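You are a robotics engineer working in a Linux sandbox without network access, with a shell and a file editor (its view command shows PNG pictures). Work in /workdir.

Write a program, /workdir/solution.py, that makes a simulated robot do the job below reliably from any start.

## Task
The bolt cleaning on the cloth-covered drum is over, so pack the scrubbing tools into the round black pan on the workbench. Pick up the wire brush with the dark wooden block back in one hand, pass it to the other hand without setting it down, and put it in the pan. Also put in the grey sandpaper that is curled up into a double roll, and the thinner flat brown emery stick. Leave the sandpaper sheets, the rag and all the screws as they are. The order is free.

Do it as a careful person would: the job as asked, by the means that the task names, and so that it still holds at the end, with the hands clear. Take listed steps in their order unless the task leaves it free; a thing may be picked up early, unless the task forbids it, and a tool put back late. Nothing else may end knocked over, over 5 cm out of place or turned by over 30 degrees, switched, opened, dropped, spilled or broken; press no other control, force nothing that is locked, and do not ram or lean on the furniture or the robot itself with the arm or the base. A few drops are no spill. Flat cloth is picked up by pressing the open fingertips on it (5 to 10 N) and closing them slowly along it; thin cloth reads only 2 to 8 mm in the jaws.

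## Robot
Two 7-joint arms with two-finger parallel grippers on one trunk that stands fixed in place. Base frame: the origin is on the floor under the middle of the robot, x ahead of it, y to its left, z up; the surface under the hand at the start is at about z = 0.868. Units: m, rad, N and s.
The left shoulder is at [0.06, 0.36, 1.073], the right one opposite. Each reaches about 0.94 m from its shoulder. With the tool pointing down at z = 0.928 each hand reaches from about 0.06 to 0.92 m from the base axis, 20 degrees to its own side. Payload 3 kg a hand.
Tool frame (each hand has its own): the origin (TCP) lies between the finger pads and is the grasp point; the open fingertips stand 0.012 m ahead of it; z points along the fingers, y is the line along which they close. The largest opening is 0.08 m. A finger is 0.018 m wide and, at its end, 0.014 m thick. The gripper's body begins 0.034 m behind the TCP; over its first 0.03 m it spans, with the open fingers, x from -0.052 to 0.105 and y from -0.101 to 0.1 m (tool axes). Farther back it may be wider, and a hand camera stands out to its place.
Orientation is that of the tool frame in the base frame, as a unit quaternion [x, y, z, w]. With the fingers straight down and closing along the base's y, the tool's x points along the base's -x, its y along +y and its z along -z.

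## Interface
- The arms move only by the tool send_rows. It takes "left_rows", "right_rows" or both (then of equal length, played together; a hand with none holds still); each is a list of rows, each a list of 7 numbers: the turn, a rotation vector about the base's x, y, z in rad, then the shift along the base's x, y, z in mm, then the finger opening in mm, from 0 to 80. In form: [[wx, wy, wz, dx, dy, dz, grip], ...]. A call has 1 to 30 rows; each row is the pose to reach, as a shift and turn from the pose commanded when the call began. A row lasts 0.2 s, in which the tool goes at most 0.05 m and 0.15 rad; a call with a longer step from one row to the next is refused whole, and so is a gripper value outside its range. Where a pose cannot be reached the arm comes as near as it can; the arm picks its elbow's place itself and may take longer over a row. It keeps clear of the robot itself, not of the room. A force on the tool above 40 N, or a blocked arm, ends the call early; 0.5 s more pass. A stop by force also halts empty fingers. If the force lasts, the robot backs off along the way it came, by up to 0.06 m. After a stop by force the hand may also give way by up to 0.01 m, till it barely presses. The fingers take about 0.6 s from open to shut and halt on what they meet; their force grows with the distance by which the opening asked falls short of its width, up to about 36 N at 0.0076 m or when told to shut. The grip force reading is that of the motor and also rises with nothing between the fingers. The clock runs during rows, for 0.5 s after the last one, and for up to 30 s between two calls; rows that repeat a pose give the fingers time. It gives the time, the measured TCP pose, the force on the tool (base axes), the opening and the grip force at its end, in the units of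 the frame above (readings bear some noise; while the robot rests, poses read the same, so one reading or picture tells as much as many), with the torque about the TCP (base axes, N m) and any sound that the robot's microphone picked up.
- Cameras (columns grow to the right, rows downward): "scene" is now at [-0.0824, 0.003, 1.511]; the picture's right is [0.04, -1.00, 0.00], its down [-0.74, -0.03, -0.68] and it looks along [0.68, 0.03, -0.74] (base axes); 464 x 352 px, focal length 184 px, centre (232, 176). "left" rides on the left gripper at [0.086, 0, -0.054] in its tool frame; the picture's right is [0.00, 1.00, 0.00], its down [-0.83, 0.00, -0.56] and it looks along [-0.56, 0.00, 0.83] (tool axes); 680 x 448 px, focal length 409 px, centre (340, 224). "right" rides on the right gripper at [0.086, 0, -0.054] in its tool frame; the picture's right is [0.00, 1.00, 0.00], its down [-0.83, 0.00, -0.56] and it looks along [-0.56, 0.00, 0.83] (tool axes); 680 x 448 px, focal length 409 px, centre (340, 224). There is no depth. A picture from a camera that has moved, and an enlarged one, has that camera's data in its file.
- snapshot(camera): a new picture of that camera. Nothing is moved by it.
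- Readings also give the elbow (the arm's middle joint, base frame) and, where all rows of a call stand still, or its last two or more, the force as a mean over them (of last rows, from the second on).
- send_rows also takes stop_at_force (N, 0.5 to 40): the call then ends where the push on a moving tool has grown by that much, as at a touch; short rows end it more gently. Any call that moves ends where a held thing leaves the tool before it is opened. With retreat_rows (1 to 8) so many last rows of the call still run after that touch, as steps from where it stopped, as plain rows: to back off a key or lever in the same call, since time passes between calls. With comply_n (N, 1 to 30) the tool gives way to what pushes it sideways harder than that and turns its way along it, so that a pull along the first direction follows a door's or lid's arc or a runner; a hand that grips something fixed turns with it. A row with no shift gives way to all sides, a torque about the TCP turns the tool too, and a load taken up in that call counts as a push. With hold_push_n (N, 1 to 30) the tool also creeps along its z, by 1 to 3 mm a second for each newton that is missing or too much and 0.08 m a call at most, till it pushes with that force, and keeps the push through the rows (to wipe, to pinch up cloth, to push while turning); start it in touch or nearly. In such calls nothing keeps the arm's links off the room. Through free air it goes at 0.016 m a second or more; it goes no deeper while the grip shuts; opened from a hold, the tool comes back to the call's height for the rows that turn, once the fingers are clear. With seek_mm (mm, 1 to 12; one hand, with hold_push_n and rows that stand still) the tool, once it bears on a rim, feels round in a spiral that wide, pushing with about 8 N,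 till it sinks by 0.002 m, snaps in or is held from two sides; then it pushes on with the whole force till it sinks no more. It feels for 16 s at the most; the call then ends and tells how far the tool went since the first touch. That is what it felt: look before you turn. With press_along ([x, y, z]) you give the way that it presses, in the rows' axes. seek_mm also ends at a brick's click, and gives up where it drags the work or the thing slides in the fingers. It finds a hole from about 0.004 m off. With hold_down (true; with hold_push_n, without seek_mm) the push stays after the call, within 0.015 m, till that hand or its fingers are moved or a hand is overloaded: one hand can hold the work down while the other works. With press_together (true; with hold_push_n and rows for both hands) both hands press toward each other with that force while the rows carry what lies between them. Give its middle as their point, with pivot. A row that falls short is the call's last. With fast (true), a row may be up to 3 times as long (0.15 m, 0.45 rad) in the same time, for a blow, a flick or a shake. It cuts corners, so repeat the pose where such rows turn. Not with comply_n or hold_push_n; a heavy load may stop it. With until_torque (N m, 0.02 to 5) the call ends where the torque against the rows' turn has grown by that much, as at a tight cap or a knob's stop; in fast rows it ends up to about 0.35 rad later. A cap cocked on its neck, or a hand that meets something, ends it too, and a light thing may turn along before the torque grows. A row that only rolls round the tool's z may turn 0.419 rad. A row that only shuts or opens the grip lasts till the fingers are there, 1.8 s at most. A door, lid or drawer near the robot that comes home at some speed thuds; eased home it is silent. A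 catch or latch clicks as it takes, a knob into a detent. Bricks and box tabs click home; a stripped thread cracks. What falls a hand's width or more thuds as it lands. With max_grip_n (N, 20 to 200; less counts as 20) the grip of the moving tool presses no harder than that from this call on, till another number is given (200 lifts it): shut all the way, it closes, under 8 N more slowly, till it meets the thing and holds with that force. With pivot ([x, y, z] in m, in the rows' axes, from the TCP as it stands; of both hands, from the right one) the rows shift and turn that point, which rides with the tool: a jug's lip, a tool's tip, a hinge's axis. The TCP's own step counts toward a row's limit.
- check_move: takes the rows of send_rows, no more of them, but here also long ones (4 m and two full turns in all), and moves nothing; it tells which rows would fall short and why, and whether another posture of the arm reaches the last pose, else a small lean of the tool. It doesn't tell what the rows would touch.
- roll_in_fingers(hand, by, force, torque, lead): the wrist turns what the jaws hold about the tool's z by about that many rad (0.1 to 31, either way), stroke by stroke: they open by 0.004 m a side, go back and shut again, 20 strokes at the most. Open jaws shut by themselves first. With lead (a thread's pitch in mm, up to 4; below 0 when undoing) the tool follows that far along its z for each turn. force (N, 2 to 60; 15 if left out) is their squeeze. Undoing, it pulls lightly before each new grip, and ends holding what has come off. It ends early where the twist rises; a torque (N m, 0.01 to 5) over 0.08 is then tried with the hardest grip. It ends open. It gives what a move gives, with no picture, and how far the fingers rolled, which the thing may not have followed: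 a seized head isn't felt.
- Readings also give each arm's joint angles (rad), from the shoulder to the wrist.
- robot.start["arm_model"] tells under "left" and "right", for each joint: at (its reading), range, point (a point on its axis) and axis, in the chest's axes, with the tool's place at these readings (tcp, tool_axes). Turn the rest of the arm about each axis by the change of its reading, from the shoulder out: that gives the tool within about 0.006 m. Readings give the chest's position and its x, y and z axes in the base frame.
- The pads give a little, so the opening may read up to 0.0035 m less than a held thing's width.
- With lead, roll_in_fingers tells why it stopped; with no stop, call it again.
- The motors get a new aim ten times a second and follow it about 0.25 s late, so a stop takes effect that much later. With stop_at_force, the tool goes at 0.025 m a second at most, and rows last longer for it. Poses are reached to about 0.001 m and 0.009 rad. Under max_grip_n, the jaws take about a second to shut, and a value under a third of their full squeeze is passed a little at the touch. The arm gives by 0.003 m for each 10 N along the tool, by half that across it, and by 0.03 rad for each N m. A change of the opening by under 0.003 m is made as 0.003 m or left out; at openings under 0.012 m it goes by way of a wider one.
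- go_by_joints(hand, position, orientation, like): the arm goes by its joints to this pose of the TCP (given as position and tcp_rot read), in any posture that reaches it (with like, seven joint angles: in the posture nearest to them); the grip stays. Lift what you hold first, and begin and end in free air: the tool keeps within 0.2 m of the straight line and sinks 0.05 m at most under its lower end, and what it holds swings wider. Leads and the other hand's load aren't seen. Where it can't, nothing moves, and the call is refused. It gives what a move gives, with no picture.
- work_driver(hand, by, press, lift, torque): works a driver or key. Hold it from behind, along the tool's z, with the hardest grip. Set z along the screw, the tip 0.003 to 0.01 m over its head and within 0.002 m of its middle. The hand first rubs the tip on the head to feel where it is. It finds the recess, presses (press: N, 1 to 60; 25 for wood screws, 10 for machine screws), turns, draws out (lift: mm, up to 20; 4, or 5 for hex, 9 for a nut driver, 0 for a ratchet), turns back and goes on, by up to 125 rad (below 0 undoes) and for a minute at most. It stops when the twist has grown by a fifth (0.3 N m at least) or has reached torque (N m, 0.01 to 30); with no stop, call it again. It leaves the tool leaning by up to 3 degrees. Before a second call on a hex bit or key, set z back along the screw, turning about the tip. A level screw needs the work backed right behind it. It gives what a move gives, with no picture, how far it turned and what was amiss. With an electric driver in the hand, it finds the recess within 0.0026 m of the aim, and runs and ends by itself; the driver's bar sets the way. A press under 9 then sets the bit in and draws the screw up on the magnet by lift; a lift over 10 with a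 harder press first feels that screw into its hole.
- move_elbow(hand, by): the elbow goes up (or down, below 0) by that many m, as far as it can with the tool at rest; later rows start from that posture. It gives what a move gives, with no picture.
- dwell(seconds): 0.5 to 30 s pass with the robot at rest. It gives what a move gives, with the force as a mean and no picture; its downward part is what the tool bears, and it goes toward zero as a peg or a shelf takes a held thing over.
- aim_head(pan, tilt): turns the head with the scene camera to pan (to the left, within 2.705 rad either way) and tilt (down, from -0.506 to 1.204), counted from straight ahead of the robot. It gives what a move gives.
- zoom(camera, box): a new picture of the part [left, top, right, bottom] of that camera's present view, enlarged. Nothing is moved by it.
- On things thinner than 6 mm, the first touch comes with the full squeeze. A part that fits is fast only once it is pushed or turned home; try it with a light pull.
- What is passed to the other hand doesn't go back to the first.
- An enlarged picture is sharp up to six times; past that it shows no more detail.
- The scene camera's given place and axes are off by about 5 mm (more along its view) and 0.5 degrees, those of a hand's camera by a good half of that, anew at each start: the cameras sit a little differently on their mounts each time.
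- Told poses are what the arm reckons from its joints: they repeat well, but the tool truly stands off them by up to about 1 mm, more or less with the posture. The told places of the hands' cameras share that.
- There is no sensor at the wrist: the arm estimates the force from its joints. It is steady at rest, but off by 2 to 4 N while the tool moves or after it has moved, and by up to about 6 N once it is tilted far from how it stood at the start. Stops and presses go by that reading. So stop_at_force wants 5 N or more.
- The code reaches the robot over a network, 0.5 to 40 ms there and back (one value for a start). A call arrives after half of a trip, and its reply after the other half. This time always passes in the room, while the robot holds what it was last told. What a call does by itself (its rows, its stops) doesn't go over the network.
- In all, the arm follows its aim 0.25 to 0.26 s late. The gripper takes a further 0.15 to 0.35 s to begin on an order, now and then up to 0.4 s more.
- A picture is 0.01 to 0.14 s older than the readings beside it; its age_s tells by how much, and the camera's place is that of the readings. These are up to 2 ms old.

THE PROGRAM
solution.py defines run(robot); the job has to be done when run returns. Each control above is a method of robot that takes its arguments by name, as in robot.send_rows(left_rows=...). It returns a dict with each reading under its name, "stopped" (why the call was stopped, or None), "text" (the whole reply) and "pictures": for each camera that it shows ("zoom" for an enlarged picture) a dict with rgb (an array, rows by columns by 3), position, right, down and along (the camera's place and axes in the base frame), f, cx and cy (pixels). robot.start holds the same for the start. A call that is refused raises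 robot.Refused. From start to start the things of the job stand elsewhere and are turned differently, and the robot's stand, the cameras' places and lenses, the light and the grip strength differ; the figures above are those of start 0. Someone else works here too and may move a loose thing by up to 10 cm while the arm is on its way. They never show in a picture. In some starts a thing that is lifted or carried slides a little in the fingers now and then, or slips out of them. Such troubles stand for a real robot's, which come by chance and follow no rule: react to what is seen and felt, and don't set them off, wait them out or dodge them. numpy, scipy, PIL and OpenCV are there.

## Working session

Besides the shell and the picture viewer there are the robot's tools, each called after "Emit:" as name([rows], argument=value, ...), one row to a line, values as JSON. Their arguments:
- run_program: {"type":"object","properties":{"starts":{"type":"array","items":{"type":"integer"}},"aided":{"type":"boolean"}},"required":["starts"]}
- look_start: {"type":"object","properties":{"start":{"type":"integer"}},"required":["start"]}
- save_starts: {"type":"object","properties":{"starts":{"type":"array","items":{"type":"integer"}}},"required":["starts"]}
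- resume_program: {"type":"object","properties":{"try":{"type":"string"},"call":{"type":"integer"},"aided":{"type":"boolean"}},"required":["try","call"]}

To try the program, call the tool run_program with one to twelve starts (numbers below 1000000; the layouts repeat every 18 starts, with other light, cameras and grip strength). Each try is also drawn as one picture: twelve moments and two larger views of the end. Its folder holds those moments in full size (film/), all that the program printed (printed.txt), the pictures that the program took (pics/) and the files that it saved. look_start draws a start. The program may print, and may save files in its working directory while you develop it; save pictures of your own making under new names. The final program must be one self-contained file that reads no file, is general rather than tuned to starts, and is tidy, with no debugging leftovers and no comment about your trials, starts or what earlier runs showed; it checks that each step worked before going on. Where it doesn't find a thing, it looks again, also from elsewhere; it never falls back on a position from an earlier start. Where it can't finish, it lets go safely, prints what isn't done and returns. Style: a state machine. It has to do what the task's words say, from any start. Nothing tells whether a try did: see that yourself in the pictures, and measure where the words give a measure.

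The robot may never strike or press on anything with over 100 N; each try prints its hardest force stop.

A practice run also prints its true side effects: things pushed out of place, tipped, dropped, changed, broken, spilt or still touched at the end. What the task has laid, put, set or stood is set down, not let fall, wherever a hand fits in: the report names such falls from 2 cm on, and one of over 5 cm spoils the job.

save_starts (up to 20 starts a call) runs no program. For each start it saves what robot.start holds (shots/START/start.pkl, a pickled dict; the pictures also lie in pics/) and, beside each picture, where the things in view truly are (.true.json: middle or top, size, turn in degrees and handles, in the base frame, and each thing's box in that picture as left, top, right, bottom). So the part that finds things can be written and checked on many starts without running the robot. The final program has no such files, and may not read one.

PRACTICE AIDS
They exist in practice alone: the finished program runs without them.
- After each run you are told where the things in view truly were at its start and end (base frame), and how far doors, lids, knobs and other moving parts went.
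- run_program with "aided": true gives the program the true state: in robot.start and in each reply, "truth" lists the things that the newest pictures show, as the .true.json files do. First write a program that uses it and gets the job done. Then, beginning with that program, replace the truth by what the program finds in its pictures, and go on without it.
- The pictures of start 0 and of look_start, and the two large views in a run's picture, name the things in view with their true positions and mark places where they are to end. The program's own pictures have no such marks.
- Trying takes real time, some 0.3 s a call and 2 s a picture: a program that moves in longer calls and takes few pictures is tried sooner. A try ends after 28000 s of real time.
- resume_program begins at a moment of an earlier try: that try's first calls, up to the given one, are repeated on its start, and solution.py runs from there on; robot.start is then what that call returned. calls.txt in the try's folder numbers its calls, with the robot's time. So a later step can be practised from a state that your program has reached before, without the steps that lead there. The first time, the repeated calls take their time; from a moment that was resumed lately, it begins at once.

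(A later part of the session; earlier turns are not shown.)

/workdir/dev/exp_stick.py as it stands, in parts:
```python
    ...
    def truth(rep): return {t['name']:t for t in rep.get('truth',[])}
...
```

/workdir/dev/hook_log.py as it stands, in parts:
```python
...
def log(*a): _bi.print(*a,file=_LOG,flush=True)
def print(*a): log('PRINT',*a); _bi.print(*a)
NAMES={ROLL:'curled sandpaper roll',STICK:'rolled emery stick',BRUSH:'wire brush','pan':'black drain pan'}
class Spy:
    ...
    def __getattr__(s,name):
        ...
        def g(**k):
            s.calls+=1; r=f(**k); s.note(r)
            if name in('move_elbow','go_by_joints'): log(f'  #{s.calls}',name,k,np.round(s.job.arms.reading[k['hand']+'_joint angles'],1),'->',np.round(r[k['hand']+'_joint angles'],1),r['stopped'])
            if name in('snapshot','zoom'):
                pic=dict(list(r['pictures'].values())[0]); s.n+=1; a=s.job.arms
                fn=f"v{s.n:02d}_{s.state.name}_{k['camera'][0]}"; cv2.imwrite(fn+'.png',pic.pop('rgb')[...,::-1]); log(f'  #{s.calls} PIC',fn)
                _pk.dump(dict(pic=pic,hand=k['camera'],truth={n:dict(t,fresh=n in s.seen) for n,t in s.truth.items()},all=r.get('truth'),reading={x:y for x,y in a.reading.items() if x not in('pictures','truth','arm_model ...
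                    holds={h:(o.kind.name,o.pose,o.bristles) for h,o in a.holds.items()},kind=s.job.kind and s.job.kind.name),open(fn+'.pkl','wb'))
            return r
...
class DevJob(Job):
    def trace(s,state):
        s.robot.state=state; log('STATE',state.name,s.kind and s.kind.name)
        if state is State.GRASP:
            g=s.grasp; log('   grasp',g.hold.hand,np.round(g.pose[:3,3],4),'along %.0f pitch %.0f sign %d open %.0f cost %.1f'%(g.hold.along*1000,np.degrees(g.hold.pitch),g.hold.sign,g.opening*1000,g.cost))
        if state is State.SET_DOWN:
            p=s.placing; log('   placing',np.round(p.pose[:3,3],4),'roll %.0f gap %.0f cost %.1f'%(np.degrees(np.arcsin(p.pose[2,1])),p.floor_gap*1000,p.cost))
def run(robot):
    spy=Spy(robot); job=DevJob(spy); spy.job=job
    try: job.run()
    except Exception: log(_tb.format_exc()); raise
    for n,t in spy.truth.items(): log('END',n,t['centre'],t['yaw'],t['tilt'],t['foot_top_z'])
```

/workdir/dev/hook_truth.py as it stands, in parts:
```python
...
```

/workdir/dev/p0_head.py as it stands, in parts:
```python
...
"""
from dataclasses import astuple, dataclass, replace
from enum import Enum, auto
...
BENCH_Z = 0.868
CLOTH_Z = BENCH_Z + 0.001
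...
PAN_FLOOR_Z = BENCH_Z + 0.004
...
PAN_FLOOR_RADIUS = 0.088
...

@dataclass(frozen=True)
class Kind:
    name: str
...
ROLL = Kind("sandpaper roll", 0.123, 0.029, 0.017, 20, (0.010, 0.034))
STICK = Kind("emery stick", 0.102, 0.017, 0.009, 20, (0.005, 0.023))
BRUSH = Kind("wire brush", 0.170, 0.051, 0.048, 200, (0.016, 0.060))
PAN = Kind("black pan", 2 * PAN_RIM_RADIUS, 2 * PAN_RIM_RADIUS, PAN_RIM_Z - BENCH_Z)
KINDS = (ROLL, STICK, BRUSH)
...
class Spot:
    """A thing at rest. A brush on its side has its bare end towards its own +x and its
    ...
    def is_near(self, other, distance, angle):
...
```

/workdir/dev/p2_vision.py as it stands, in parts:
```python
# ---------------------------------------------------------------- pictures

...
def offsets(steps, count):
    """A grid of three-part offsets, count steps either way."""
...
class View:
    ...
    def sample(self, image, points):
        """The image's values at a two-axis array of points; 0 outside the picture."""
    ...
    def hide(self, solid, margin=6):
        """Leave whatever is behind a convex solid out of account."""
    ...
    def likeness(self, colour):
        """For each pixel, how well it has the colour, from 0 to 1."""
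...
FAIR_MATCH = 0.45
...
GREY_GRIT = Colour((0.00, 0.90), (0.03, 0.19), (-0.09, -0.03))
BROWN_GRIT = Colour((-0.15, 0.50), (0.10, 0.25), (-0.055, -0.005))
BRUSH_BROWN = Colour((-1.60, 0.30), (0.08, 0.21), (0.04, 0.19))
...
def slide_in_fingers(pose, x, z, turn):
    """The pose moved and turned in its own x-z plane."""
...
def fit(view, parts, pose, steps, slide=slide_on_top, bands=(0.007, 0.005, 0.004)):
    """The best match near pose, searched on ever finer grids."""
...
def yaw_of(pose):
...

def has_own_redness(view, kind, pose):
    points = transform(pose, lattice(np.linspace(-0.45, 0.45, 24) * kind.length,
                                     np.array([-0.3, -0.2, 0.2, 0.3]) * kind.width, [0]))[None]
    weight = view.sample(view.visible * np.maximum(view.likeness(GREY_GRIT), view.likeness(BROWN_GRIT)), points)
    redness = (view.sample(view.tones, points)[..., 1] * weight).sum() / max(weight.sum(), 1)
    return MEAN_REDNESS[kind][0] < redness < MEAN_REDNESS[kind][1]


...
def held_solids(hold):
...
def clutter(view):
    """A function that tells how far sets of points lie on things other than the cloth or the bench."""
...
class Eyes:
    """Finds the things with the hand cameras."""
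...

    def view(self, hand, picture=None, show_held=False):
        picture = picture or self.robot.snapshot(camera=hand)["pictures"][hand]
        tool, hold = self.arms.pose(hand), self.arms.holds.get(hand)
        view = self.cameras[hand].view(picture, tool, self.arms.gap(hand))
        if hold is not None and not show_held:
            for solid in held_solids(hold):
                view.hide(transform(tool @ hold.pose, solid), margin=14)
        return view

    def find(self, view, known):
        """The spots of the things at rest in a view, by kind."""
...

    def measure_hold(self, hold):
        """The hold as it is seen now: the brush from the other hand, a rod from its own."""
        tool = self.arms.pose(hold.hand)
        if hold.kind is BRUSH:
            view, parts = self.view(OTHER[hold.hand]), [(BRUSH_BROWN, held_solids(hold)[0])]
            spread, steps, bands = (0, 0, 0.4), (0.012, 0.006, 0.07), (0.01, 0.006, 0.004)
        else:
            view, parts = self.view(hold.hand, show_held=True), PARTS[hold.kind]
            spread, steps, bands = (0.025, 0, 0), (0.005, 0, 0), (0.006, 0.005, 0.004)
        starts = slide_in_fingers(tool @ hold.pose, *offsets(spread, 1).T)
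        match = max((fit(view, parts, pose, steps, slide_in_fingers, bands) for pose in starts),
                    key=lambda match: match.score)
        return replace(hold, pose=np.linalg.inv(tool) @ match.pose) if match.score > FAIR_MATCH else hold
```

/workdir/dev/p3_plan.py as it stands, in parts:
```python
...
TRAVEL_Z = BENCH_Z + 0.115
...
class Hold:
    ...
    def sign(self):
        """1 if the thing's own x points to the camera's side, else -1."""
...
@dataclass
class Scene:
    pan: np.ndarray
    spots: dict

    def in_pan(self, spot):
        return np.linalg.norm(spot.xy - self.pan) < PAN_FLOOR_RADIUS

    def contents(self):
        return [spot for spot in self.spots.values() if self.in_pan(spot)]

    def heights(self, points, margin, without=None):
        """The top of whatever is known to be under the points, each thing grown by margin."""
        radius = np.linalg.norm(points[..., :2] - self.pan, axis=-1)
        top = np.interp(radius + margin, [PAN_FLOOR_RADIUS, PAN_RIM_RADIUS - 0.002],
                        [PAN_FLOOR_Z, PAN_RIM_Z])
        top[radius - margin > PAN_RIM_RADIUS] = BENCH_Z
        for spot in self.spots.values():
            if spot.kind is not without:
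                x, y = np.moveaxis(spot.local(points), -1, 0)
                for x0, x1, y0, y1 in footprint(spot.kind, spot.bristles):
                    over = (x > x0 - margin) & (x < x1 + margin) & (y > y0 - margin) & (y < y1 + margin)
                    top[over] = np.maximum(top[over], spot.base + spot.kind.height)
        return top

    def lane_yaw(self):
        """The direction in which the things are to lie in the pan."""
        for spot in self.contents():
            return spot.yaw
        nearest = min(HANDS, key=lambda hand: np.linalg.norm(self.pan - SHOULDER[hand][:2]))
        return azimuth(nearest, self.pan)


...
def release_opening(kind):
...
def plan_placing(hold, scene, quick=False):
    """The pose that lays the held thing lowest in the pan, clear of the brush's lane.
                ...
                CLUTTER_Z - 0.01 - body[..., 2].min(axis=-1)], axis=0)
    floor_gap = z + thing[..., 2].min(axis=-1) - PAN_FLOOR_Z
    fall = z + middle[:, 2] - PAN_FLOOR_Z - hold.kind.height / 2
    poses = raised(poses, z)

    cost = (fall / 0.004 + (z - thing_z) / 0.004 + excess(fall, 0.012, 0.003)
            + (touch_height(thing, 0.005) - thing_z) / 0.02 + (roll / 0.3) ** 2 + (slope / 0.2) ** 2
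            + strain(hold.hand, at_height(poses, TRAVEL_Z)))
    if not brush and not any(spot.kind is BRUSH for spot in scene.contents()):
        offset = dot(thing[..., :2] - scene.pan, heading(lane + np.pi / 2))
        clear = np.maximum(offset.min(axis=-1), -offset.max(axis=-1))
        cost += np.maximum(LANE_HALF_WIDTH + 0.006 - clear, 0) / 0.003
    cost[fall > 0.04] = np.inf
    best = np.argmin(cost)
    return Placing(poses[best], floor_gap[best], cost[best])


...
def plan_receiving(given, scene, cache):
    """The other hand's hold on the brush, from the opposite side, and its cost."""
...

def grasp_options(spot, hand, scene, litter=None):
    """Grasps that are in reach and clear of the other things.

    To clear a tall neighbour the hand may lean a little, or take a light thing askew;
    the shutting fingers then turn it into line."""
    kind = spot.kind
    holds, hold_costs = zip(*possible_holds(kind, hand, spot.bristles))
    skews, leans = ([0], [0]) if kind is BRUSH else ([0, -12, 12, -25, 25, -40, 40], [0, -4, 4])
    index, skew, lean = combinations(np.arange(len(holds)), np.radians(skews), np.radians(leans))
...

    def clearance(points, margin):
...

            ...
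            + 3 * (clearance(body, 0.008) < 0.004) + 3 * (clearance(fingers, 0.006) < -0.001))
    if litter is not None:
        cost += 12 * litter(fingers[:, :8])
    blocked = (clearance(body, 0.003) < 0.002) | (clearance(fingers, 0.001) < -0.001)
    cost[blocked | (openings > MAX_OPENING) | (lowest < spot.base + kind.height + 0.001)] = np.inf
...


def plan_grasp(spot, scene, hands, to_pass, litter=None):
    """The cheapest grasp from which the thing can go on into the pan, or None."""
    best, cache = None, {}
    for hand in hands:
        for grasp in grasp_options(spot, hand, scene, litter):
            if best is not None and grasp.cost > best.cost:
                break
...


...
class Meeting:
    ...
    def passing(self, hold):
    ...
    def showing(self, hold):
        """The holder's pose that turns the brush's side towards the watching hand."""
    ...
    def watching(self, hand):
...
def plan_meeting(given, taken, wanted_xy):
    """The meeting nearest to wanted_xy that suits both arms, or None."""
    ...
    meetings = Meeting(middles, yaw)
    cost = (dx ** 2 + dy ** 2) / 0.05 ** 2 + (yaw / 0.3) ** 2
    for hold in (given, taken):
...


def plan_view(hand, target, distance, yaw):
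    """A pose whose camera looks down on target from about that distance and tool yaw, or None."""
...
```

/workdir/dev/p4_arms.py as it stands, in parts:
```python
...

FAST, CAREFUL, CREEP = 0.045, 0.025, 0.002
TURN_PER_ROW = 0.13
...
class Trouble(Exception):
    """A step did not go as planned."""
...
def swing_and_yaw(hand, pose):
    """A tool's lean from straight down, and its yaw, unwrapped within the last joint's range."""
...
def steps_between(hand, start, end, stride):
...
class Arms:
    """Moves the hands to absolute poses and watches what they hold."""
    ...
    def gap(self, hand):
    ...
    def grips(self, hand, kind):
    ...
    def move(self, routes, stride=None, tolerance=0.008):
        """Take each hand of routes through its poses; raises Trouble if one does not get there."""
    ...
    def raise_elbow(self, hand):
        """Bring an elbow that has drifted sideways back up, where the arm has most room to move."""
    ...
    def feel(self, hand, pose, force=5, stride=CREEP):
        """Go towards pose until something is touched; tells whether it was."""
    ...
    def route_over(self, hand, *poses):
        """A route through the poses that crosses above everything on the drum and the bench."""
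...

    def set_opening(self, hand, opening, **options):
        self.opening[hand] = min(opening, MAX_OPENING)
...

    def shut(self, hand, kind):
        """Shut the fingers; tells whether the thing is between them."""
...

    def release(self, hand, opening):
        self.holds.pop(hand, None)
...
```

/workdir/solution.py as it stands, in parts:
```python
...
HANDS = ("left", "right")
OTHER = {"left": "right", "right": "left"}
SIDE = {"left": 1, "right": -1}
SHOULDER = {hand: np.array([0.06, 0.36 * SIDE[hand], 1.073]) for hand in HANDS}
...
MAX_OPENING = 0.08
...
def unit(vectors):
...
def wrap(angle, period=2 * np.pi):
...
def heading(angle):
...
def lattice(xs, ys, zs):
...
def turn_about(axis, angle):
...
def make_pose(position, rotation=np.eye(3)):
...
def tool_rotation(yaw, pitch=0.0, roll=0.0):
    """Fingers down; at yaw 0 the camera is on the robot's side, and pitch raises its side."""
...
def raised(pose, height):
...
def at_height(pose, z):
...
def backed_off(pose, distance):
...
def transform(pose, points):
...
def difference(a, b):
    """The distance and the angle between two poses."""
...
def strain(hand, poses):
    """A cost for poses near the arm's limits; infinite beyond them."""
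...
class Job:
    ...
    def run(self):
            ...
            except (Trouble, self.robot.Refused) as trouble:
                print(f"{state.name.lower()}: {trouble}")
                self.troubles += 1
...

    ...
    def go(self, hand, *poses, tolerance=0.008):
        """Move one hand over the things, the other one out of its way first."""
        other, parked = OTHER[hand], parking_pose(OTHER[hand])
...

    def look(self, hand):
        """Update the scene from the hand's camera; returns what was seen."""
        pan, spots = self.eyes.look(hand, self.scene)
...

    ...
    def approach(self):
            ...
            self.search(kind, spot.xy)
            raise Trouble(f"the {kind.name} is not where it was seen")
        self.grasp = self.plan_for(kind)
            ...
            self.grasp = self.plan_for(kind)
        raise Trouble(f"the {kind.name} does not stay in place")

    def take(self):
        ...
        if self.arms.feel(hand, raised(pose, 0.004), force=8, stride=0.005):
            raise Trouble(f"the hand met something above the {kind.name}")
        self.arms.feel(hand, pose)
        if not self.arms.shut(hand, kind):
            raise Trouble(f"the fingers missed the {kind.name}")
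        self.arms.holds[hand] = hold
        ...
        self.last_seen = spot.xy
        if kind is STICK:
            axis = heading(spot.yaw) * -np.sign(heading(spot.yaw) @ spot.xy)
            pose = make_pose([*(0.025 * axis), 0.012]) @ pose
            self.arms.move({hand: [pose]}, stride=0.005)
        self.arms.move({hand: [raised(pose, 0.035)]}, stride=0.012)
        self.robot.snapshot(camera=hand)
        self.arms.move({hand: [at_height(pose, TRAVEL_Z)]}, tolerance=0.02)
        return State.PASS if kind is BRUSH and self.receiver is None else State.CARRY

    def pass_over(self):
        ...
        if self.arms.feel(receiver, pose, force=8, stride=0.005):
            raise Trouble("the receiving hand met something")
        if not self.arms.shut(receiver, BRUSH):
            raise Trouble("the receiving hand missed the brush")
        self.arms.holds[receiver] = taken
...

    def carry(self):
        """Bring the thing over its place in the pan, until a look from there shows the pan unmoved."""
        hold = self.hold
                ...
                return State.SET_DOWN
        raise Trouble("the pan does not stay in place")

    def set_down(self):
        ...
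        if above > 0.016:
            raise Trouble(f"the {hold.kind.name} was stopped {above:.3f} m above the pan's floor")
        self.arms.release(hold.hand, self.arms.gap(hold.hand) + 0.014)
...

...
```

```bash
cd /workdir && python3 - <<'E'
p='/workdir/dev/p2_vision.py'; s=open(p).read()
a=s.index("    def measure_hold(self")
s=s[:a]+'''    def measure_brush(self, hold):
        """The hold on the brush as the other hand's camera sees it."""
        view, tool = self.view(OTHER[hold.hand]), self.arms.pose(hold.hand)
        parts = [(BRUSH_BROWN, held_solids(hold)[0])]
        match = max((fit(view, parts, pose, (0.012, 0.006, 0.07), slide_in_fingers, (0.01, 0.006, 0.004))
                     for pose in slide_in_fingers(tool @ hold.pose, *offsets((0, 0, 0.4), 1).T)),
                    key=lambda match: match.score)
        return replace(hold, pose=np.linalg.inv(tool) @ match.pose) if match.score > FAIR_MATCH else hold

    def measure_rod(self, hold, view):
        """The hold on the roll or the stick, from where it is seen to end in its own hand's view."""
        kind, reaches = hold.kind, np.arange(-0.02, hold.kind.length, 0.001)
        points = lattice(hold.sign * reaches, np.array([-0.3, -0.2, 0.2, 0.3]) * kind.width, [0.3 * kind.height])
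        points = transform(self.arms.pose(hold.hand) @ hold.pose, points).reshape(len(reaches), -1, 3)
        in_picture = view.sample(np.ones_like(view.visible), points).min(axis=-1)
        grit = view.sample(grit_likeness(view), points).mean(axis=-1)
        end = np.argmax(np.cumsum((grit - 0.4) * in_picture))
        slide = reaches[end] - kind.length / 2
        if abs(slide) < 0.008 or grit[:end + 1].sum() < 10 or (slide < 0 and not in_picture[end:end + 4].all()):
            return hold
        return replace(hold, pose=hold.pose @ make_pose([hold.sign * slide, 0, 0]))


'''
s=s.replace("picture=None, show_held=False","picture=None").replace(" and not show_held:",":")
s=s.replace("view.visible * np.maximum(view.likeness(GREY_GRIT), view.likeness(BROWN_GRIT))","view.visible * grit_likeness(view)")
s=s.replace("def has_own_redness(","""def grit_likeness(view):
    return np.maximum(view.likeness(GREY_GRIT), view.likeness(BROWN_GRIT))


def has_own_redness(""")
open(p,'w').write(s)

p='/workdir/dev/p3_plan.py'; s=open(p).read()
a=s.index("@dataclass\nclass Scene"); b=s.index("    def heights(")
s=s[:a]+'''class Scene:
    """Where the pan and the things at rest were last seen."""

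    def __init__(self):
        self.spots = {}

    @property
    def pan(self):
        return self.spots[PAN].xy

    def in_pan(self, kind):
        return (kind in self.spots and PAN in self.spots
                and np.linalg.norm(self.spots[kind].xy - self.pan) < PAN_FLOOR_RADIUS)

    def contents(self):
        return [self.spots[kind] for kind in KINDS if self.in_pan(kind)]

    def update(self, found):
        """Take in new spots; what lies in the pan has moved with it."""
        for spot in self.contents() if PAN in found else ():
            self.spots[spot.kind] = replace(spot, xy=spot.xy + found[PAN].xy - self.pan)
        self.spots.update(found)
        for spot in self.contents():
            self.spots[spot.kind] = replace(spot, base=PAN_FLOOR_Z)

'''+s[b:]
s=s.replace("            if spot.kind is not without:\n","            if spot.kind not in (PAN, without):\n")
s=s.replace("not any(spot.kind is BRUSH for spot in scene.contents())","not scene.in_pan(BRUSH)")
s=s.replace("def grasp_options(spot, hand, scene, litter=None):","def grasp_options(spot, hand, scene, litter, failed):")
s=s.replace("""    if litter is not None:
        cost += 12 * litter(fingers[:, :8])
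""","""    if kind is STICK:
        cost += np.maximum((poses[:, :2, 3] - spot.xy) @ unit(spot.xy), 0) / 0.015
    if litter is not None and kind is not BRUSH:
        cost += 12 * litter(fingers[:, :8])
    for grasp in failed:
        if grasp.hold.hand == hand:
            unlike = np.sum(((poses - grasp.pose)[:, :3] / [0.7, 0.7, 0.7, 0.015]) ** 2, axis=(1, 2))
            cost += 5 / (1 + unlike)
""")
s=s.replace('''def plan_grasp(spot, scene, hands, to_pass, litter=None):
    """The cheapest grasp from which the thing can go on into the pan, or None."""''','''def plan_grasp(spot, scene, hands, to_pass, litter=None, failed=()):
    """The cheapest grasp from which the thing can go on into the pan, or None.

    It shuns what litter reports under the fingertips, and grasps like those that failed."""''')
s=s.replace("grasp_options(spot, hand, scene, litter):\n            if","grasp_options(spot, hand, scene, litter, failed):\n            if")
s=s.replace("cost = (dx ** 2 + dy ** 2) / 0.05 ** 2 + (yaw","cost = (dx / 0.06) ** 2 + (dy / 0.04) ** 2 + (yaw")
open(p,'w').write(s)
p='/workdir/dev/p0_head.py'; s=open(p).read()
s=s.replace("from dataclasses import","from collections import Counter\nfrom dataclasses import")
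open(p,'w').write(s)
E
cat > dev/p5_job.py <<'E'
# ---------------------------------------------------------------- the job

TROUBLES_PER_THING = 8
TROUBLES_IN_ALL = 36
MAX_CORRECTIONS = 5
HOVER_HEIGHT = 0.06
ANYWHERE_NEAR = np.inf
CLOTH_FOLLOWS = 0.4
SEARCH_PLACES = lattice([0.35, 0.55, 0.75, 0.95], [-0.42, -0.12, 0.18], [0])[:, :2]
DRAWS_TOWARDS_ROBOT = {STICK: (0.025, 0.055, -0.03), ROLL: (0.0, 0.03, -0.03)}


class State(Enum):
    SURVEY = auto()
    CHOOSE = auto()
    APPROACH = auto()
    GRASP = auto()
    LIFT = auto()
    PASS = auto()
    CARRY = auto()
    SET_DOWN = auto()
    INSPECT = auto()
    RECOVER = auto()
    PUT_BACK = auto()
    FINISH = auto()
    END = auto()


def parking_pose(hand):
    return make_pose([0.58, 0.52 * SIDE[hand], BENCH_Z + 0.29], tool_rotation(0.0))


def tool_yaw(hand, pose):
    return swing_and_yaw(hand, pose)[1]


class Job:
    """The state machine. Each state's method returns the next state or raises Trouble."""

    def __init__(self, robot):
        self.robot = robot
        self.arms = Arms(robot)
        self.eyes = Eyes(robot, self.arms)
        self.scene = Scene()
        self.view = None
        self.kind = None
        self.grasp = None
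        self.origin = None
        self.placing = None
        self.receiver = None
        self.crossing = None
        self.last_places = {}
        self.failed_grasps = []
        self.unconfirmed = set()
        self.troubles = Counter()

    def run(self):
        state = State.SURVEY
        while state is not State.END and sum(self.troubles.values()) < TROUBLES_IN_ALL:
            state = self.step(state)
        self.report()

    def step(self, state):
        handlers = {
            State.SURVEY: self.survey, State.CHOOSE: self.choose, State.APPROACH: self.approach,
            State.GRASP: self.take, State.LIFT: self.lift, State.PASS: self.pass_over,
            State.CARRY: self.carry, State.SET_DOWN: self.set_down, State.INSPECT: self.inspect,
            State.RECOVER: self.recover, State.PUT_BACK: self.put_back, State.FINISH: self.finish,
        }
        try:
            return handlers[state]()
        except (Trouble, self.robot.Refused) as trouble:
            print(f"{state.name.lower()}: {trouble}")
            self.troubles[self.kind] += 1
            if state is State.GRASP or isinstance(trouble, OutOfReach) and self.grasp is not None:
                self.failed_grasps.append(self.grasp)
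            return State.RECOVER

    # ---- what the states share

    @property
    def hold(self):
        return next(iter(self.arms.holds.values()))

    def must_pass(self, kind):
        return kind is BRUSH and self.receiver is None

    def left_to_do(self):
        return [kind for kind in KINDS if not self.scene.in_pan(kind) or self.must_pass(kind)]

    def given_up(self, kind):
        return self.troubles[kind] >= TROUBLES_PER_THING

    def park(self, hand):
        if difference(self.arms.aim[hand], parking_pose(hand))[0] > 0.05:
            self.arms.move({hand: self.arms.route_over(hand, parking_pose(hand))}, tolerance=ANYWHERE_NEAR)
            self.arms.raise_elbow(hand)

    def go(self, hand, *poses, tolerance=0.008):
        """Move one hand over the things, the other one out of its way first."""
        self.park(OTHER[hand])
        self.arms.move({hand: self.arms.route_over(hand, *poses)}, tolerance=tolerance)

    def look(self, hand, picture=None):
        """Update the scene from the hand's camera; returns what was seen."""
        self.view = self.eyes.view(hand, picture)
        found = self.eyes.find(self.view, self.scene.spots)
        self.scene.update(found)
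        self.last_places.update({kind: spot.xy for kind, spot in found.items()})
        self.unconfirmed -= set(found)
        return set(found)

    def look_at(self, xy, distance, hand=None, yaw=None):
        """Look down on xy with the given hand, the one that holds something or else the nearer one."""
        nearer_first = sorted(HANDS, key=lambda side: np.linalg.norm(xy - SHOULDER[side][:2]))
        for hand in [hand] if hand else list(self.arms.holds) or nearer_first:
            wanted_yaw = tool_yaw(hand, self.arms.aim[hand]) if yaw is None else yaw
            pose = plan_view(hand, np.array([*xy, CLOTH_Z]), distance, wanted_yaw)
            if pose is not None:
                if hand not in self.arms.holds:
                    self.arms.opening[hand] = MAX_OPENING
                self.go(hand, pose, tolerance=ANYWHERE_NEAR)
                return self.look(hand)
        return set()

    def search(self, kind):
        """Look around, from its last place outward, until the thing is seen; tells whether it was."""
        middle = self.last_places.get(kind, SEARCH_PLACES.mean(axis=0))
        ring = middle + 0.13 * heading(np.radians([180, 0, -90, 90]))
        farther = sorted(SEARCH_PLACES, key=lambda xy: np.linalg.norm(xy - middle))
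        return any(kind in self.look_at(xy, 0.36) for xy in (middle, *ring, *farther))

    def locate(self, kind):
        """Tells whether the thing's place is known, after a search if need be."""
        if self.given_up(kind):
            return False
        if kind in self.scene.spots or self.search(kind):
            return True
        self.troubles[kind] += TROUBLES_PER_THING // 2
        return False

    def plan_for(self, kind, litter=None):
        hands = [self.receiver] if kind is BRUSH and self.receiver else HANDS
        return plan_grasp(self.scene.spots[kind], self.scene, hands, self.must_pass(kind), litter,
                          self.failed_grasps)

    def let_go(self, hold):
        """Open the fingers just clear of the thing and rise; returns where it should now lie."""
        pose = self.arms.pose(hold.hand) @ hold.pose
        self.arms.release(hold.hand, self.arms.gap(hold.hand) + 0.014)
        self.scene.update({hold.kind: Spot(hold.kind, pose[:2, 3], yaw_of(pose), bristles=hold.bristles)})
        self.last_places[hold.kind] = pose[:2, 3]
        self.unconfirmed.add(hold.kind)
        self.arms.withdraw(hold.hand)

    # ---- the states

    def survey(self):
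        """Find everything, and the place between drum and bench over which things are carried."""
        for hand in HANDS:
            self.look(hand, self.robot.start["pictures"][hand])
        for kind in (PAN, *KINDS):
            self.locate(kind)
        return State.CHOOSE

    def choose(self):
        if not self.locate(PAN):
            return State.FINISH
        if self.crossing is None and BRUSH in self.scene.spots:
            self.crossing = 0.65 * self.scene.spots[BRUSH].xy + 0.35 * self.scene.pan
        for kind in self.left_to_do():
            if self.locate(kind):
                self.kind, self.grasp = kind, self.plan_for(kind)
                if self.grasp is not None:
                    return State.APPROACH
        return State.FINISH

    def approach(self):
        """Come down to the thing in stages, until two looks in a row agree on its place."""
        kind, hand = self.kind, self.grasp.hold.hand
        seen = self.look_at(self.scene.spots[kind].xy, 0.26, hand, tool_yaw(hand, self.grasp.pose))
        for _ in range(MAX_CORRECTIONS):
            if kind not in seen:
                del self.scene.spots[kind]
                raise Trouble(f"the {kind.name} is not where it was seen")
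            before, self.grasp = self.scene.spots[kind], self.plan_for(kind, clutter(self.view))
            if self.grasp is None:
                raise Trouble(f"there is no room to grasp the {kind.name}")
            hand = self.grasp.hold.hand
            self.arms.opening[hand] = self.grasp.opening
            self.go(hand, raised(self.grasp.pose, HOVER_HEIGHT))
            seen = self.look(hand)
            now = self.scene.spots[kind]
            if kind in seen and now.is_near(before, 0.008, 0.1):
                now = replace(before, xy=now.xy, yaw=before.yaw + wrap(now.yaw - before.yaw, np.pi))
                self.grasp = replace(self.grasp, pose=now.pose @ np.linalg.inv(before.pose) @ self.grasp.pose)
                return State.GRASP
        raise Trouble(f"the {kind.name} does not stay in place")

    def take(self):
        kind, hand, pose = self.kind, self.grasp.hold.hand, self.grasp.pose
        if self.arms.feel(hand, raised(pose, 0.004), force=8, stride=SLOW):
            raise Trouble(f"the hand met something above the {kind.name}")
        self.arms.feel(hand, pose, force=10)
        if not self.arms.shut(hand, kind):
            raise Trouble(f"the fingers missed the {kind.name}")
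        self.arms.holds[hand] = self.grasp.hold
        self.origin = self.scene.spots.pop(kind)
        return State.LIFT

    def lift(self):
        """Raise the thing. Grit catches in the cloth, so a rod is drawn lengthwise until it comes up alone."""
        hold, pose, hover_view = self.hold, self.grasp.pose, self.view
        if hold.kind is not BRUSH:
            hover_view.hide(transform(self.origin.pose, held_solids(hold)[0]), margin=10)
            towards_robot = heading(self.origin.yaw) * -np.sign(heading(self.origin.yaw) @ self.origin.xy)
            for draw in DRAWS_TOWARDS_ROBOT[hold.kind]:
                drawn = make_pose([*(draw * towards_robot), 0.012]) @ pose
                low = at_height(self.arms.aim[hold.hand], min(self.arms.aim[hold.hand][2, 3], pose[2, 3] + 0.004))
                self.arms.move({hold.hand: [low, drawn]}, stride=SLOW)
                self.arms.move({hold.hand: [raised(drawn, 0.035)]}, stride=2 * SLOW)
                view = self.eyes.view(hold.hand)
                if ground_change(hover_view, view, self.origin.xy) < CLOTH_FOLLOWS:
                    break
                print(f"lift: the cloth moved with the {hold.kind.name}")
            self.arms.holds[hold.hand] = self.eyes.measure_rod(hold, view)
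        else:
            self.arms.move({hold.hand: [raised(pose, 0.03)]}, stride=2 * SLOW)
        self.arms.withdraw(hold.hand)
        return State.PASS if self.must_pass(hold.kind) else State.CARRY

    def pass_over(self):
        """Show the brush to the other hand, which then takes it from the opposite side."""
        given = self.hold
        giver, receiver = given.hand, OTHER[given.hand]
        taken = plan_receiving(given, self.scene, {})[0]
        wanted_xy = self.origin.xy if self.crossing is None else self.crossing
        meeting = taken and plan_meeting(given, taken, wanted_xy)
        if meeting is None:
            raise Trouble("the hands cannot meet")
        self.arms.opening[receiver] = MAX_OPENING
        self.arms.move({giver: [meeting.showing(given)], receiver: [meeting.watching(receiver)]}, tolerance=0.02)
        given = self.arms.holds[giver] = self.eyes.measure_brush(given)
        taken = plan_receiving(given, self.scene, {})[0] or taken
        pose = meeting.passing(taken)
        self.arms.move({giver: [meeting.passing(given)], receiver: [backed_off(pose, 0.10)]})
        self.arms.move({receiver: [backed_off(pose, 0.05)]})
        if self.arms.feel(receiver, pose, force=8, stride=SLOW):
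            raise Trouble("the receiving hand met something")
        if not self.arms.take_over(taken):
            raise Trouble("the receiving hand missed the brush")
        self.receiver = receiver
        self.arms.move({giver: [backed_off(self.arms.aim[giver], 0.07), meeting.watching(giver)]}, tolerance=0.03)
        self.arms.move({receiver: [meeting.showing(taken)]}, tolerance=0.02)
        self.arms.holds[receiver] = self.eyes.measure_brush(taken)
        return State.CARRY

    def carry(self):
        """Bring the thing over its place in the pan, until a look from there shows the pan unmoved."""
        hold = self.hold
        for _ in range(MAX_CORRECTIONS):
            if not self.locate(PAN):
                return State.PUT_BACK
            self.placing, before = plan_placing(hold, self.scene), self.scene.pan
            if not np.isfinite(self.placing.cost):
                self.troubles[hold.kind] += 1
                return State.PUT_BACK
            above = at_height(self.placing.pose, TRAVEL_Z + 0.03)
            self.go(hold.hand, *self.detour(hold.hand, above), above, tolerance=0.015)
            if PAN not in self.look(hold.hand):
                if PAN not in self.look_at(before, 0.36):
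                    del self.scene.spots[PAN]
            elif np.linalg.norm(self.scene.pan - before) < 0.008:
                shift = make_pose([*(self.scene.pan - before), 0])
                self.placing = replace(self.placing, pose=shift @ self.placing.pose)
                return State.SET_DOWN
        raise Trouble("the pan does not stay in place")

    def detour(self, hand, goal):
        """A pose over the crossing, if that lies on the way, so that nothing is carried over the floor."""
        start = self.arms.aim[hand]
        if self.crossing is None or start[0, 3] > self.crossing[0] - 0.08 or self.kind is BRUSH:
            return []
        halfway = steps_between(hand, start, goal, SLOW)
        pose = make_pose([*self.crossing, TRAVEL_Z], halfway[len(halfway) // 2][:3, :3])
        near_goal = np.linalg.norm(start[:2, 3] - goal[:2, 3]) < 0.15
        return [pose] if strain(hand, pose) < 1 and not near_goal else []

    def set_down(self):
        hold, pose = self.hold, self.placing.pose
        self.arms.move({hold.hand: [at_height(pose, TRAVEL_Z), raised(pose, 0.07)]}, tolerance=0.015)
        if not self.arms.feel(hold.hand, raised(pose, 0.008), force=6, stride=SLOW):
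            last_height = -self.placing.floor_gap - 0.002 if hold.kind is BRUSH else 0.001
            self.arms.feel(hold.hand, raised(pose, last_height))
        above = self.arms.pose(hold.hand)[2, 3] - pose[2, 3] + self.placing.floor_gap
        if above > max(0.016, self.placing.floor_gap + 0.004):
            raise Trouble(f"the {hold.kind.name} was stopped {above:.3f} m above the pan's floor")
        self.let_go(hold)
        return State.INSPECT

    def inspect(self):
        """See that the thing lies in the pan, from the opposite side too if need be."""
        hand = min(HANDS, key=lambda side: np.linalg.norm(self.arms.aim[side][:2, 3] - self.scene.pan))
        yaw = tool_yaw(hand, self.arms.aim[hand])
        if not any(self.kind in self.look_at(self.scene.pan, distance, hand, yaw + turn)
                   for distance, turn in ((0.28, 0), (0.34, np.pi / 2))):
            self.search(self.kind)
        return State.CHOOSE

    def recover(self):
        """Free the hands from whatever they met and go on with what is still held."""
        for hand, hold in list(self.arms.holds.items()):
            if not self.arms.grips(hand, hold.kind):
                del self.arms.holds[hand]
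                self.last_places[hold.kind] = self.arms.pose(hand)[:2, 3]
        for hand in HANDS:
            if hand not in self.arms.holds and self.arms.opening[hand] == 0:
                self.arms.set_opening(hand, release_opening(self.kind) + 0.01)
        for hand in sorted(HANDS, key=lambda side: side in self.arms.holds):
            self.arms.withdraw(hand)
            self.arms.raise_elbow(hand)
        if not self.arms.holds:
            return State.CHOOSE
        if self.given_up(self.kind):
            return State.PUT_BACK
        return State.PASS if self.must_pass(self.kind) else State.CARRY

    def put_back(self):
        """Set the held thing down where it was taken from."""
        hold = self.hold
        turns = make_pose([0, 0, 0], turn_about("z", [0, np.pi]))
        poses = self.origin.pose @ turns @ np.linalg.inv(hold.pose)
        pose = poses[np.argmin(strain(hold.hand, poses))]
        self.go(hold.hand, at_height(pose, TRAVEL_Z), tolerance=ANYWHERE_NEAR)
        self.arms.feel(hold.hand, at_height(self.arms.aim[hold.hand], pose[2, 3]), force=8, stride=SLOW)
        self.let_go(hold)
        return State.CHOOSE

    def finish(self):
        for hand in HANDS:
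            self.park(hand)
        return State.END

    def report(self):
        for kind in KINDS:
            if not self.scene.in_pan(kind):
                print(f"Not done: the {kind.name} is not in the pan.")
            elif kind in self.unconfirmed:
                print(f"Not confirmed: the {kind.name} was set down in the pan but not seen there.")
            else:
                print(f"The {kind.name} is in the pan.")
        if self.receiver is None:
            print("Not done: the wire brush was not passed to the other hand.")


def run(robot):
    Job(robot).run()
E
python3 - <<'E'
p='/workdir/dev/p4_arms.py'; s=open(p).read()
s=s.replace("FAST, CAREFUL, CREEP = 0.045, 0.025, 0.002","FAST, CAREFUL, SLOW, CREEP = 0.045, 0.025, 0.005, 0.002")
s=s.replace('''    def set_opening(self''','''    def withdraw(self, hand):
        """Leave the work: straight up from a low pose, straight back from a level one."""
        aim = self.aim[hand]
        if aim[2, 3] < TRAVEL_Z - 0.005:
            self.move({hand: [at_height(aim, TRAVEL_Z)]}, CAREFUL, tolerance=0.03)
        elif abs(aim[2, 2]) < 0.3:
            self.move({hand: [backed_off(aim, 0.06)]}, CAREFUL, tolerance=0.06)

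    def set_opening(self''')
s=s.replace('''    def release(self, hand''','''    def take_over(self, hold):
        """Shut one hand on what the other holds, and open that one if it worked; tells whether it did."""
        given = self.holds.pop(OTHER[hold.hand])
        if not self.shut(hold.hand, hold.kind):
            self.holds[given.hand] = given
            return False
        self.holds[hold.hand] = hold
        self.set_opening(given.hand, MAX_OPENING)
        return True

    def release(self, hand''')
open(p,'w').write(s)
p='/workdir/dev/hook_log.py'; s=open(p).read()
s=s.replace("""            if name in('snapshot','zoom'):
                pic=dict(list(r['pictures'].values())[0]); s.n+=1; a=s.job.arms
""","""            if name=='snapshot': s.save(r,k)
            return r
        return g
    def save(s,r,k):
                pic=dict(r['pictures'][k['camera']]); s.n+=1; a=s.job.arms
""").replace("""'wb'))
            return r
        return g
""","'wb'))\n")
s=s.replace("    def trace(s,state):\n","""    def step(s,state):
        s.trace(state); return Job.step(s,state)
    def look(s,hand,picture=None):
        if picture: s.robot.save(s.robot.start,dict(camera=hand))
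        r=Job.look(s,hand,picture)
        for k in r:
            p=s.scene.spots[k]; t=s.robot.truth.get(NAMES[k])
            log('    SEE',k.name,np.round(p.xy,4),'yaw %.0f b %d'%(np.degrees(p.yaw),p.bristles),('err %s'%np.round((p.xy-t['centre'][:2])*1000)) if t else '')
        return r
    def trace(s,state):
""")
s=s.replace("'pan':'black","PAN:'black")
s=s.replace("def run(robot):","""_gc=ground_change
def ground_change(*a):
    r=_gc(*a); log('    GROUND %.2f'%r); return r
_cf=confidence
def confidence(m,p,k):
    r=_cf(m,p,k)
    if m.score>0.42 and m.share>0.15: log('      match',p.kind.name,np.round(p.xy,3),'b',p.bristles,'%.2f %.2f -> %.2f'%(m.score,m.share,r))
    return r
def _wrapm(name):
    f=getattr(Eyes,name)
    def g(s,h,*a):
        r=f(s,h,*a); D=np.linalg.inv(h.pose)@r.pose; log('    MEASURE',h.kind.name,'same' if r is h else '',np.round(D[:3,3]*1000),'%.0f'%np.degrees(np.arctan2(D[0,2],D[0,0]))); return r
    setattr(Eyes,name,g)
_wrapm('measure_brush'); _wrapm('measure_rod')
def run(robot):""")
open(p,'w').write(s)
E
rm dev/hook_truth.py; ./build.sh dev && python3 -m pyflakes solution.py | head; wc -l solution.py
```

```text
1466 solution.py
python3.13: No module named pyflakes
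```

Emit:
run_program(starts=[200,201,206], aided=false)

```text
start 200: the program ran to its end; ended at 147 s after 83 calls; force stops 0; side effects: none; picture: runs/014_start200/film.png
truly, at the start (base frame, m): wire brush middle [0.663, -0.147, 0.893], turned 7.0 degrees; black drain pan middle [0.614, 0.216, 0.901], turned 94.0 degrees; curled sandpaper roll middle [0.436, -0.048, 0.878], turned 166.0 degrees; rolled emery stick middle [0.642, -0.038, 0.874], turned -179.0 degrees; grey polishing rag middle [0.552, -0.207, 0.881], its own corners [[0.569, -0.264, 0.871], [0.607, -0.187, 0.875], [0.501, -0.191, 0.873], [0.523, -0.247, 0.878]], 99% lying open; cast alloy bracket middle [0.546, -0.163, 0.878], turned 149.0 degrees; yellow paper scrap middle [0.548, -0.131, 0.869], its own corners [[0.553, -0.145, 0.869], [0.564, -0.13, 0.869], [0.541, -0.117, 0.869], [0.534, -0.13, 0.869]], 100% lying open; worn grey sandpaper middle [0.608, -0.256, 0.869], its own corners [[0.68, -0.255, 0.869], [0.653, -0.195, 0.869], [0.543, -0.26, 0.869], [0.556, -0.314, 0.869]], 100% lying open; orange fine sandpaper middle [0.494, -0.226, 0.872], its own corners [[0.54, -0.255, 0.869], [0.522, -0.173, 0.869], [0.459, -0.178, 0.888], [0.493, -0.308, 0.872]], 100% lying open; printed cover cloth middle [0.509, -0.242, 0.87], its own corners [[0.744, -0.437, 0.868], [0.728, -0.033, 0.869], [0.258, -0.068, 0.826], [0.329, -0.485, 0.834]], 95% lying open; square screw tub middle [0.563, -0.389, 0.898], turned 97.0 degrees; grey sandpaper strip middle [0.7, -0.322, 0.869], its own corners [[0.76, -0.323, 0.874], [0.733, -0.277, 0.869], [0.64, -0.324, 0.869], [0.666, -0.365, 0.869]], 100% lying open; long bolt middle [0.661, -0.374, 0.874], turned 27.0 degrees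; tan sandpaper strip middle [0.711, -0.345, 0.869], its own corners [[0.749, -0.342, 0.872], [0.742, -0.312, 0.869], [0.67, -0.348, 0.869], [0.684, -0.377, 0.869]], 100% lying open; grease tin lid middle [0.586, 0.407, 0.889], turned 91.0 degrees; grease tin middle [0.586, 0.407, 0.878], turned 91.0 degrees
truly, at the end (base frame, m): wire brush middle [0.608, 0.211, 0.901], turned 154.0 degrees; black drain pan middle [0.612, 0.22, 0.901], turned 94.0 degrees; curled sandpaper roll middle [0.623, 0.265, 0.88], turned 163.0 degrees; rolled emery stick middle [0.595, 0.173, 0.877], turned -18.0 degrees; polish tin lid middle [0.597, 0.532, 0.889], turned 91.0 degrees; polish tin middle [0.597, 0.532, 0.878], turned 91.0 degrees; grease tin lid middle [0.586, 0.407, 0.889], turned 91.0 degrees; square screw tub middle [0.563, -0.389, 0.898], turned 97.0 degrees; grease tin middle [0.586, 0.407, 0.878], turned 91.0 degrees; steel wash pan middle [0.664, 0.669, 0.898], turned 91.0 degrees; nylon chain guide middle [0.69, 0.397, 0.877], turned 171.0 degrees; long bolt middle [0.661, -0.374, 0.874], turned 27.0 degrees; alloy brake lever middle [0.796, 0.494, 0.874], turned 99.0 degrees; tan sandpaper strip middle [0.711, -0.345, 0.869], its own corners [[0.749, -0.342, 0.872], [0.742, -0.312, 0.869], [0.67, -0.348, 0.869], [0.684, -0.377, 0.869]], 100% lying open; grey sandpaper strip middle [0.7, -0.322, 0.869], its own corners [[0.76, -0.323, 0.874], [0.733, -0.277, 0.869], [0.64, -0.324, 0.869], [0.666, -0.365, 0.869]], 100% lying open; worn grey sandpaper middle [0.608, -0.256, 0.869], its own corners [[0.68, -0.255, 0.869], [0.653, -0.195, 0.869], [0.543, -0.26, 0.869], [0.556, -0.314, 0.869]], 100% lying open
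The sandpaper roll is in the pan.
The emery stick is in the pan.
The wire brush is in the pan.

start 201: the program ran to its end; ended at 260 s after 171 calls; force stops 0; side effects: none; picture: runs/014_start201/film.png
truly, at the start (base frame, m): wire brush middle [0.872, -0.07, 0.893], turned 48.0 degrees; black drain pan middle [0.706, 0.23, 0.901], turned 22.0 degrees; curled sandpaper roll middle [0.68, -0.156, 0.877], turned 26.0 degrees; rolled emery stick middle [0.785, -0.001, 0.874], turned -138.0 degrees; fairing screw middle [0.581, -0.223, 0.875], turned 136.0 degrees; fairing screw middle [0.62, -0.238, 0.876], turned 132.0 degrees; nylon chain guide middle [0.537, 0.359, 0.877], turned -148.0 degrees; grease tin lid middle [0.452, 0.298, 0.889], turned 132.0 degrees; grease tin middle [0.452, 0.298, 0.878], turned 132.0 degrees; flange bolt middle [0.764, -0.185, 0.874], turned -152.0 degrees; brake pad pin middle [0.691, -0.373, 0.872], turned -160.0 degrees; alloy brake lever middle [0.554, 0.502, 0.874], turned 140.0 degrees; cast alloy bracket middle [0.795, -0.159, 0.878], turned -170.0 degrees; yellow paper scrap middle [0.775, -0.133, 0.869], its own corners [[0.788, -0.141, 0.869], [0.787, -0.122, 0.869], [0.761, -0.128, 0.869], [0.764, -0.141, 0.869]], 100% lying open; red trim screw middle [0.735, -0.37, 0.873], turned 153.0 degrees; orange fine sandpaper middle [0.796, -0.24, 0.872], its own corners [[0.85, -0.233, 0.869], [0.782, -0.182, 0.869], [0.738, -0.227, 0.888], [0.849, -0.303, 0.872]], 100% lying open
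truly, at the end (base frame, m): wire brush middle [0.703, 0.217, 0.9], turned 171.0 degrees; black drain pan middle [0.705, 0.231, 0.901], turned 21.0 degrees; curled sandpaper roll middle [0.715, 0.276, 0.881], turned 165.0 degrees; rolled emery stick middle [0.694, 0.172, 0.877], turned -10.0 degrees; alloy brake lever middle [0.554, 0.502, 0.874], turned 140.0 degrees; round engine cover middle [0.67, 0.552, 0.877], turned 152.0 degrees; fairing screw middle [0.72, -0.439, 0.874], turned -98.0 degrees; nylon chain guide middle [0.537, 0.359, 0.877], turned -148.0 degrees; flange bolt middle [0.746, -0.441, 0.874], turned -82.0 degrees; brake pad pin middle [0.691, -0.373, 0.872], turned -160.0 degrees; fairing screw middle [0.719, -0.387, 0.875], turned 131.0 degrees; pan head screw middle [0.748, -0.425, 0.872], turned -17.0 degrees; fairing screw middle [0.735, -0.4, 0.876], turned 139.0 degrees; flange bolt middle [0.748, -0.413, 0.874], turned -60.0 degrees; flange bolt middle [0.772, -0.447, 0.873], turned 35.0 degrees; flange bolt middle [0.747, -0.392, 0.874], turned 167.0 degrees
carry: the pan does not stay in place
carry: the pan does not stay in place
carry: the pan does not stay in place
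carry: the pan does not stay in place
The sandpaper roll is in the pan.
The emery stick is in the pan.
The wire brush is in the pan.

start 206: the program ran to its end; ended at 361 s after 231 calls; force stops 0; side effects: none; picture: runs/014_start206/film.png
truly, at the start (base frame, m): wire brush middle [0.677, -0.347, 0.893], turned 2.0 degrees; black drain pan middle [0.766, -0.031, 0.901], turned -167.0 degrees; curled sandpaper roll middle [0.519, -0.227, 0.877], turned -143.0 degrees; rolled emery stick middle [0.665, -0.236, 0.874], turned 176.0 degrees; hex bolt middle [0.472, -0.472, 0.872], turned 36.0 degrees; hex bolt middle [0.448, -0.483, 0.873], turned -178.0 degrees; long bolt middle [0.463, -0.477, 0.872], turned -152.0 degrees; pan head screw middle [0.459, -0.505, 0.875], turned 96.0 degrees; flange bolt middle [0.434, -0.53, 0.877], turned 33.0 degrees; pan head screw middle [0.481, -0.494, 0.872], turned 41.0 degrees; flange bolt middle [0.428, -0.5, 0.873], turned -98.0 degrees; pan head screw middle [0.461, -0.513, 0.872], turned 154.0 degrees; pan head screw middle [0.445, -0.523, 0.875], turned -175.0 degrees; long bolt middle [0.436, -0.51, 0.872], turned -102.0 degrees; orange fine sandpaper middle [0.502, -0.411, 0.872], its own corners [[0.545, -0.444, 0.869], [0.534, -0.36, 0.869], [0.471, -0.36, 0.888], [0.494, -0.493, 0.872]], 100% lying open; clip nut middle [0.478, -0.513, 0.871], turned 135.0 degrees
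truly, at the end (base frame, m): wire brush middle [0.766, -0.021, 0.9], turned 24.0 degrees; black drain pan middle [0.77, -0.03, 0.901], turned -167.0 degrees; curled sandpaper roll middle [0.519, -0.228, 0.877], turned -144.0 degrees; rolled emery stick middle [0.793, -0.075, 0.877], turned 25.0 degrees; square screw tub middle [0.557, -0.58, 0.898], turned 92.0 degrees; long bolt middle [0.656, -0.573, 0.874], turned 22.0 degrees; worn grey sandpaper middle [0.613, -0.45, 0.869], its own corners [[0.685, -0.455, 0.869], [0.663, -0.393, 0.869], [0.547, -0.449, 0.869], [0.556, -0.504, 0.869]], 100% lying open; grey polishing rag middle [0.561, -0.397, 0.881], its own corners [[0.573, -0.455, 0.871], [0.618, -0.381, 0.873], [0.512, -0.377, 0.873], [0.529, -0.434, 0.878]], 100% lying open; printed cover cloth middle [0.515, -0.428, 0.87], its own corners [[0.733, -0.643, 0.868], [0.75, -0.237, 0.869], [0.28, -0.236, 0.825], [0.316, -0.655, 0.834]], 95% lying open; grey sandpaper strip middle [0.699, -0.524, 0.869], its own corners [[0.758, -0.53, 0.874], [0.736, -0.482, 0.869], [0.639, -0.521, 0.869], [0.661, -0.564, 0.869]], 100% lying open; orange fine sandpaper middle [0.501, -0.411, 0.872], its own corners [[0.545, -0.444, 0.869], [0.534, -0.36, 0.869], [0.471, -0.36, 0.887], [0.494, -0.493, 0.872]], 100% lying open; tan sandpaper strip middle [0.708, -0.548, 0.869], its own corners [[0.747, -0.548, 0.872], [0.742, -0.518, 0.869], [0.667, -0.547, 0.869], [0.678, -0.578, 0.869]], 100% lying open; steel wash pan middle [0.747, 0.466, 0.898], turned 87.0 degrees; cast alloy bracket middle [0.559, -0.352, 0.878], turned 145.0 degrees; polish tin lid middle [0.669, 0.335, 0.889], turned 87.0 degrees; polish tin middle [0.669, 0.335, 0.878], turned 87.0 degrees
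truly, parts that move: bench grinder wheels turns from 0 (shut) to 180 (open) degrees: 0 at the start, 0 to 0 on the way, 0 at the end
carry: the pan does not stay in place
carry: the pan does not stay in place
carry: the pan does not stay in place
carry: the pan does not stay in place
carry: the pan does not stay in place
carry: the pan does not stay in place
carry: the pan does not stay in place
carry: the pan does not stay in place
Not done: the sandpaper roll is not in the pan.
The emery stick is in the pan.
The wire brush is in the pan.
```

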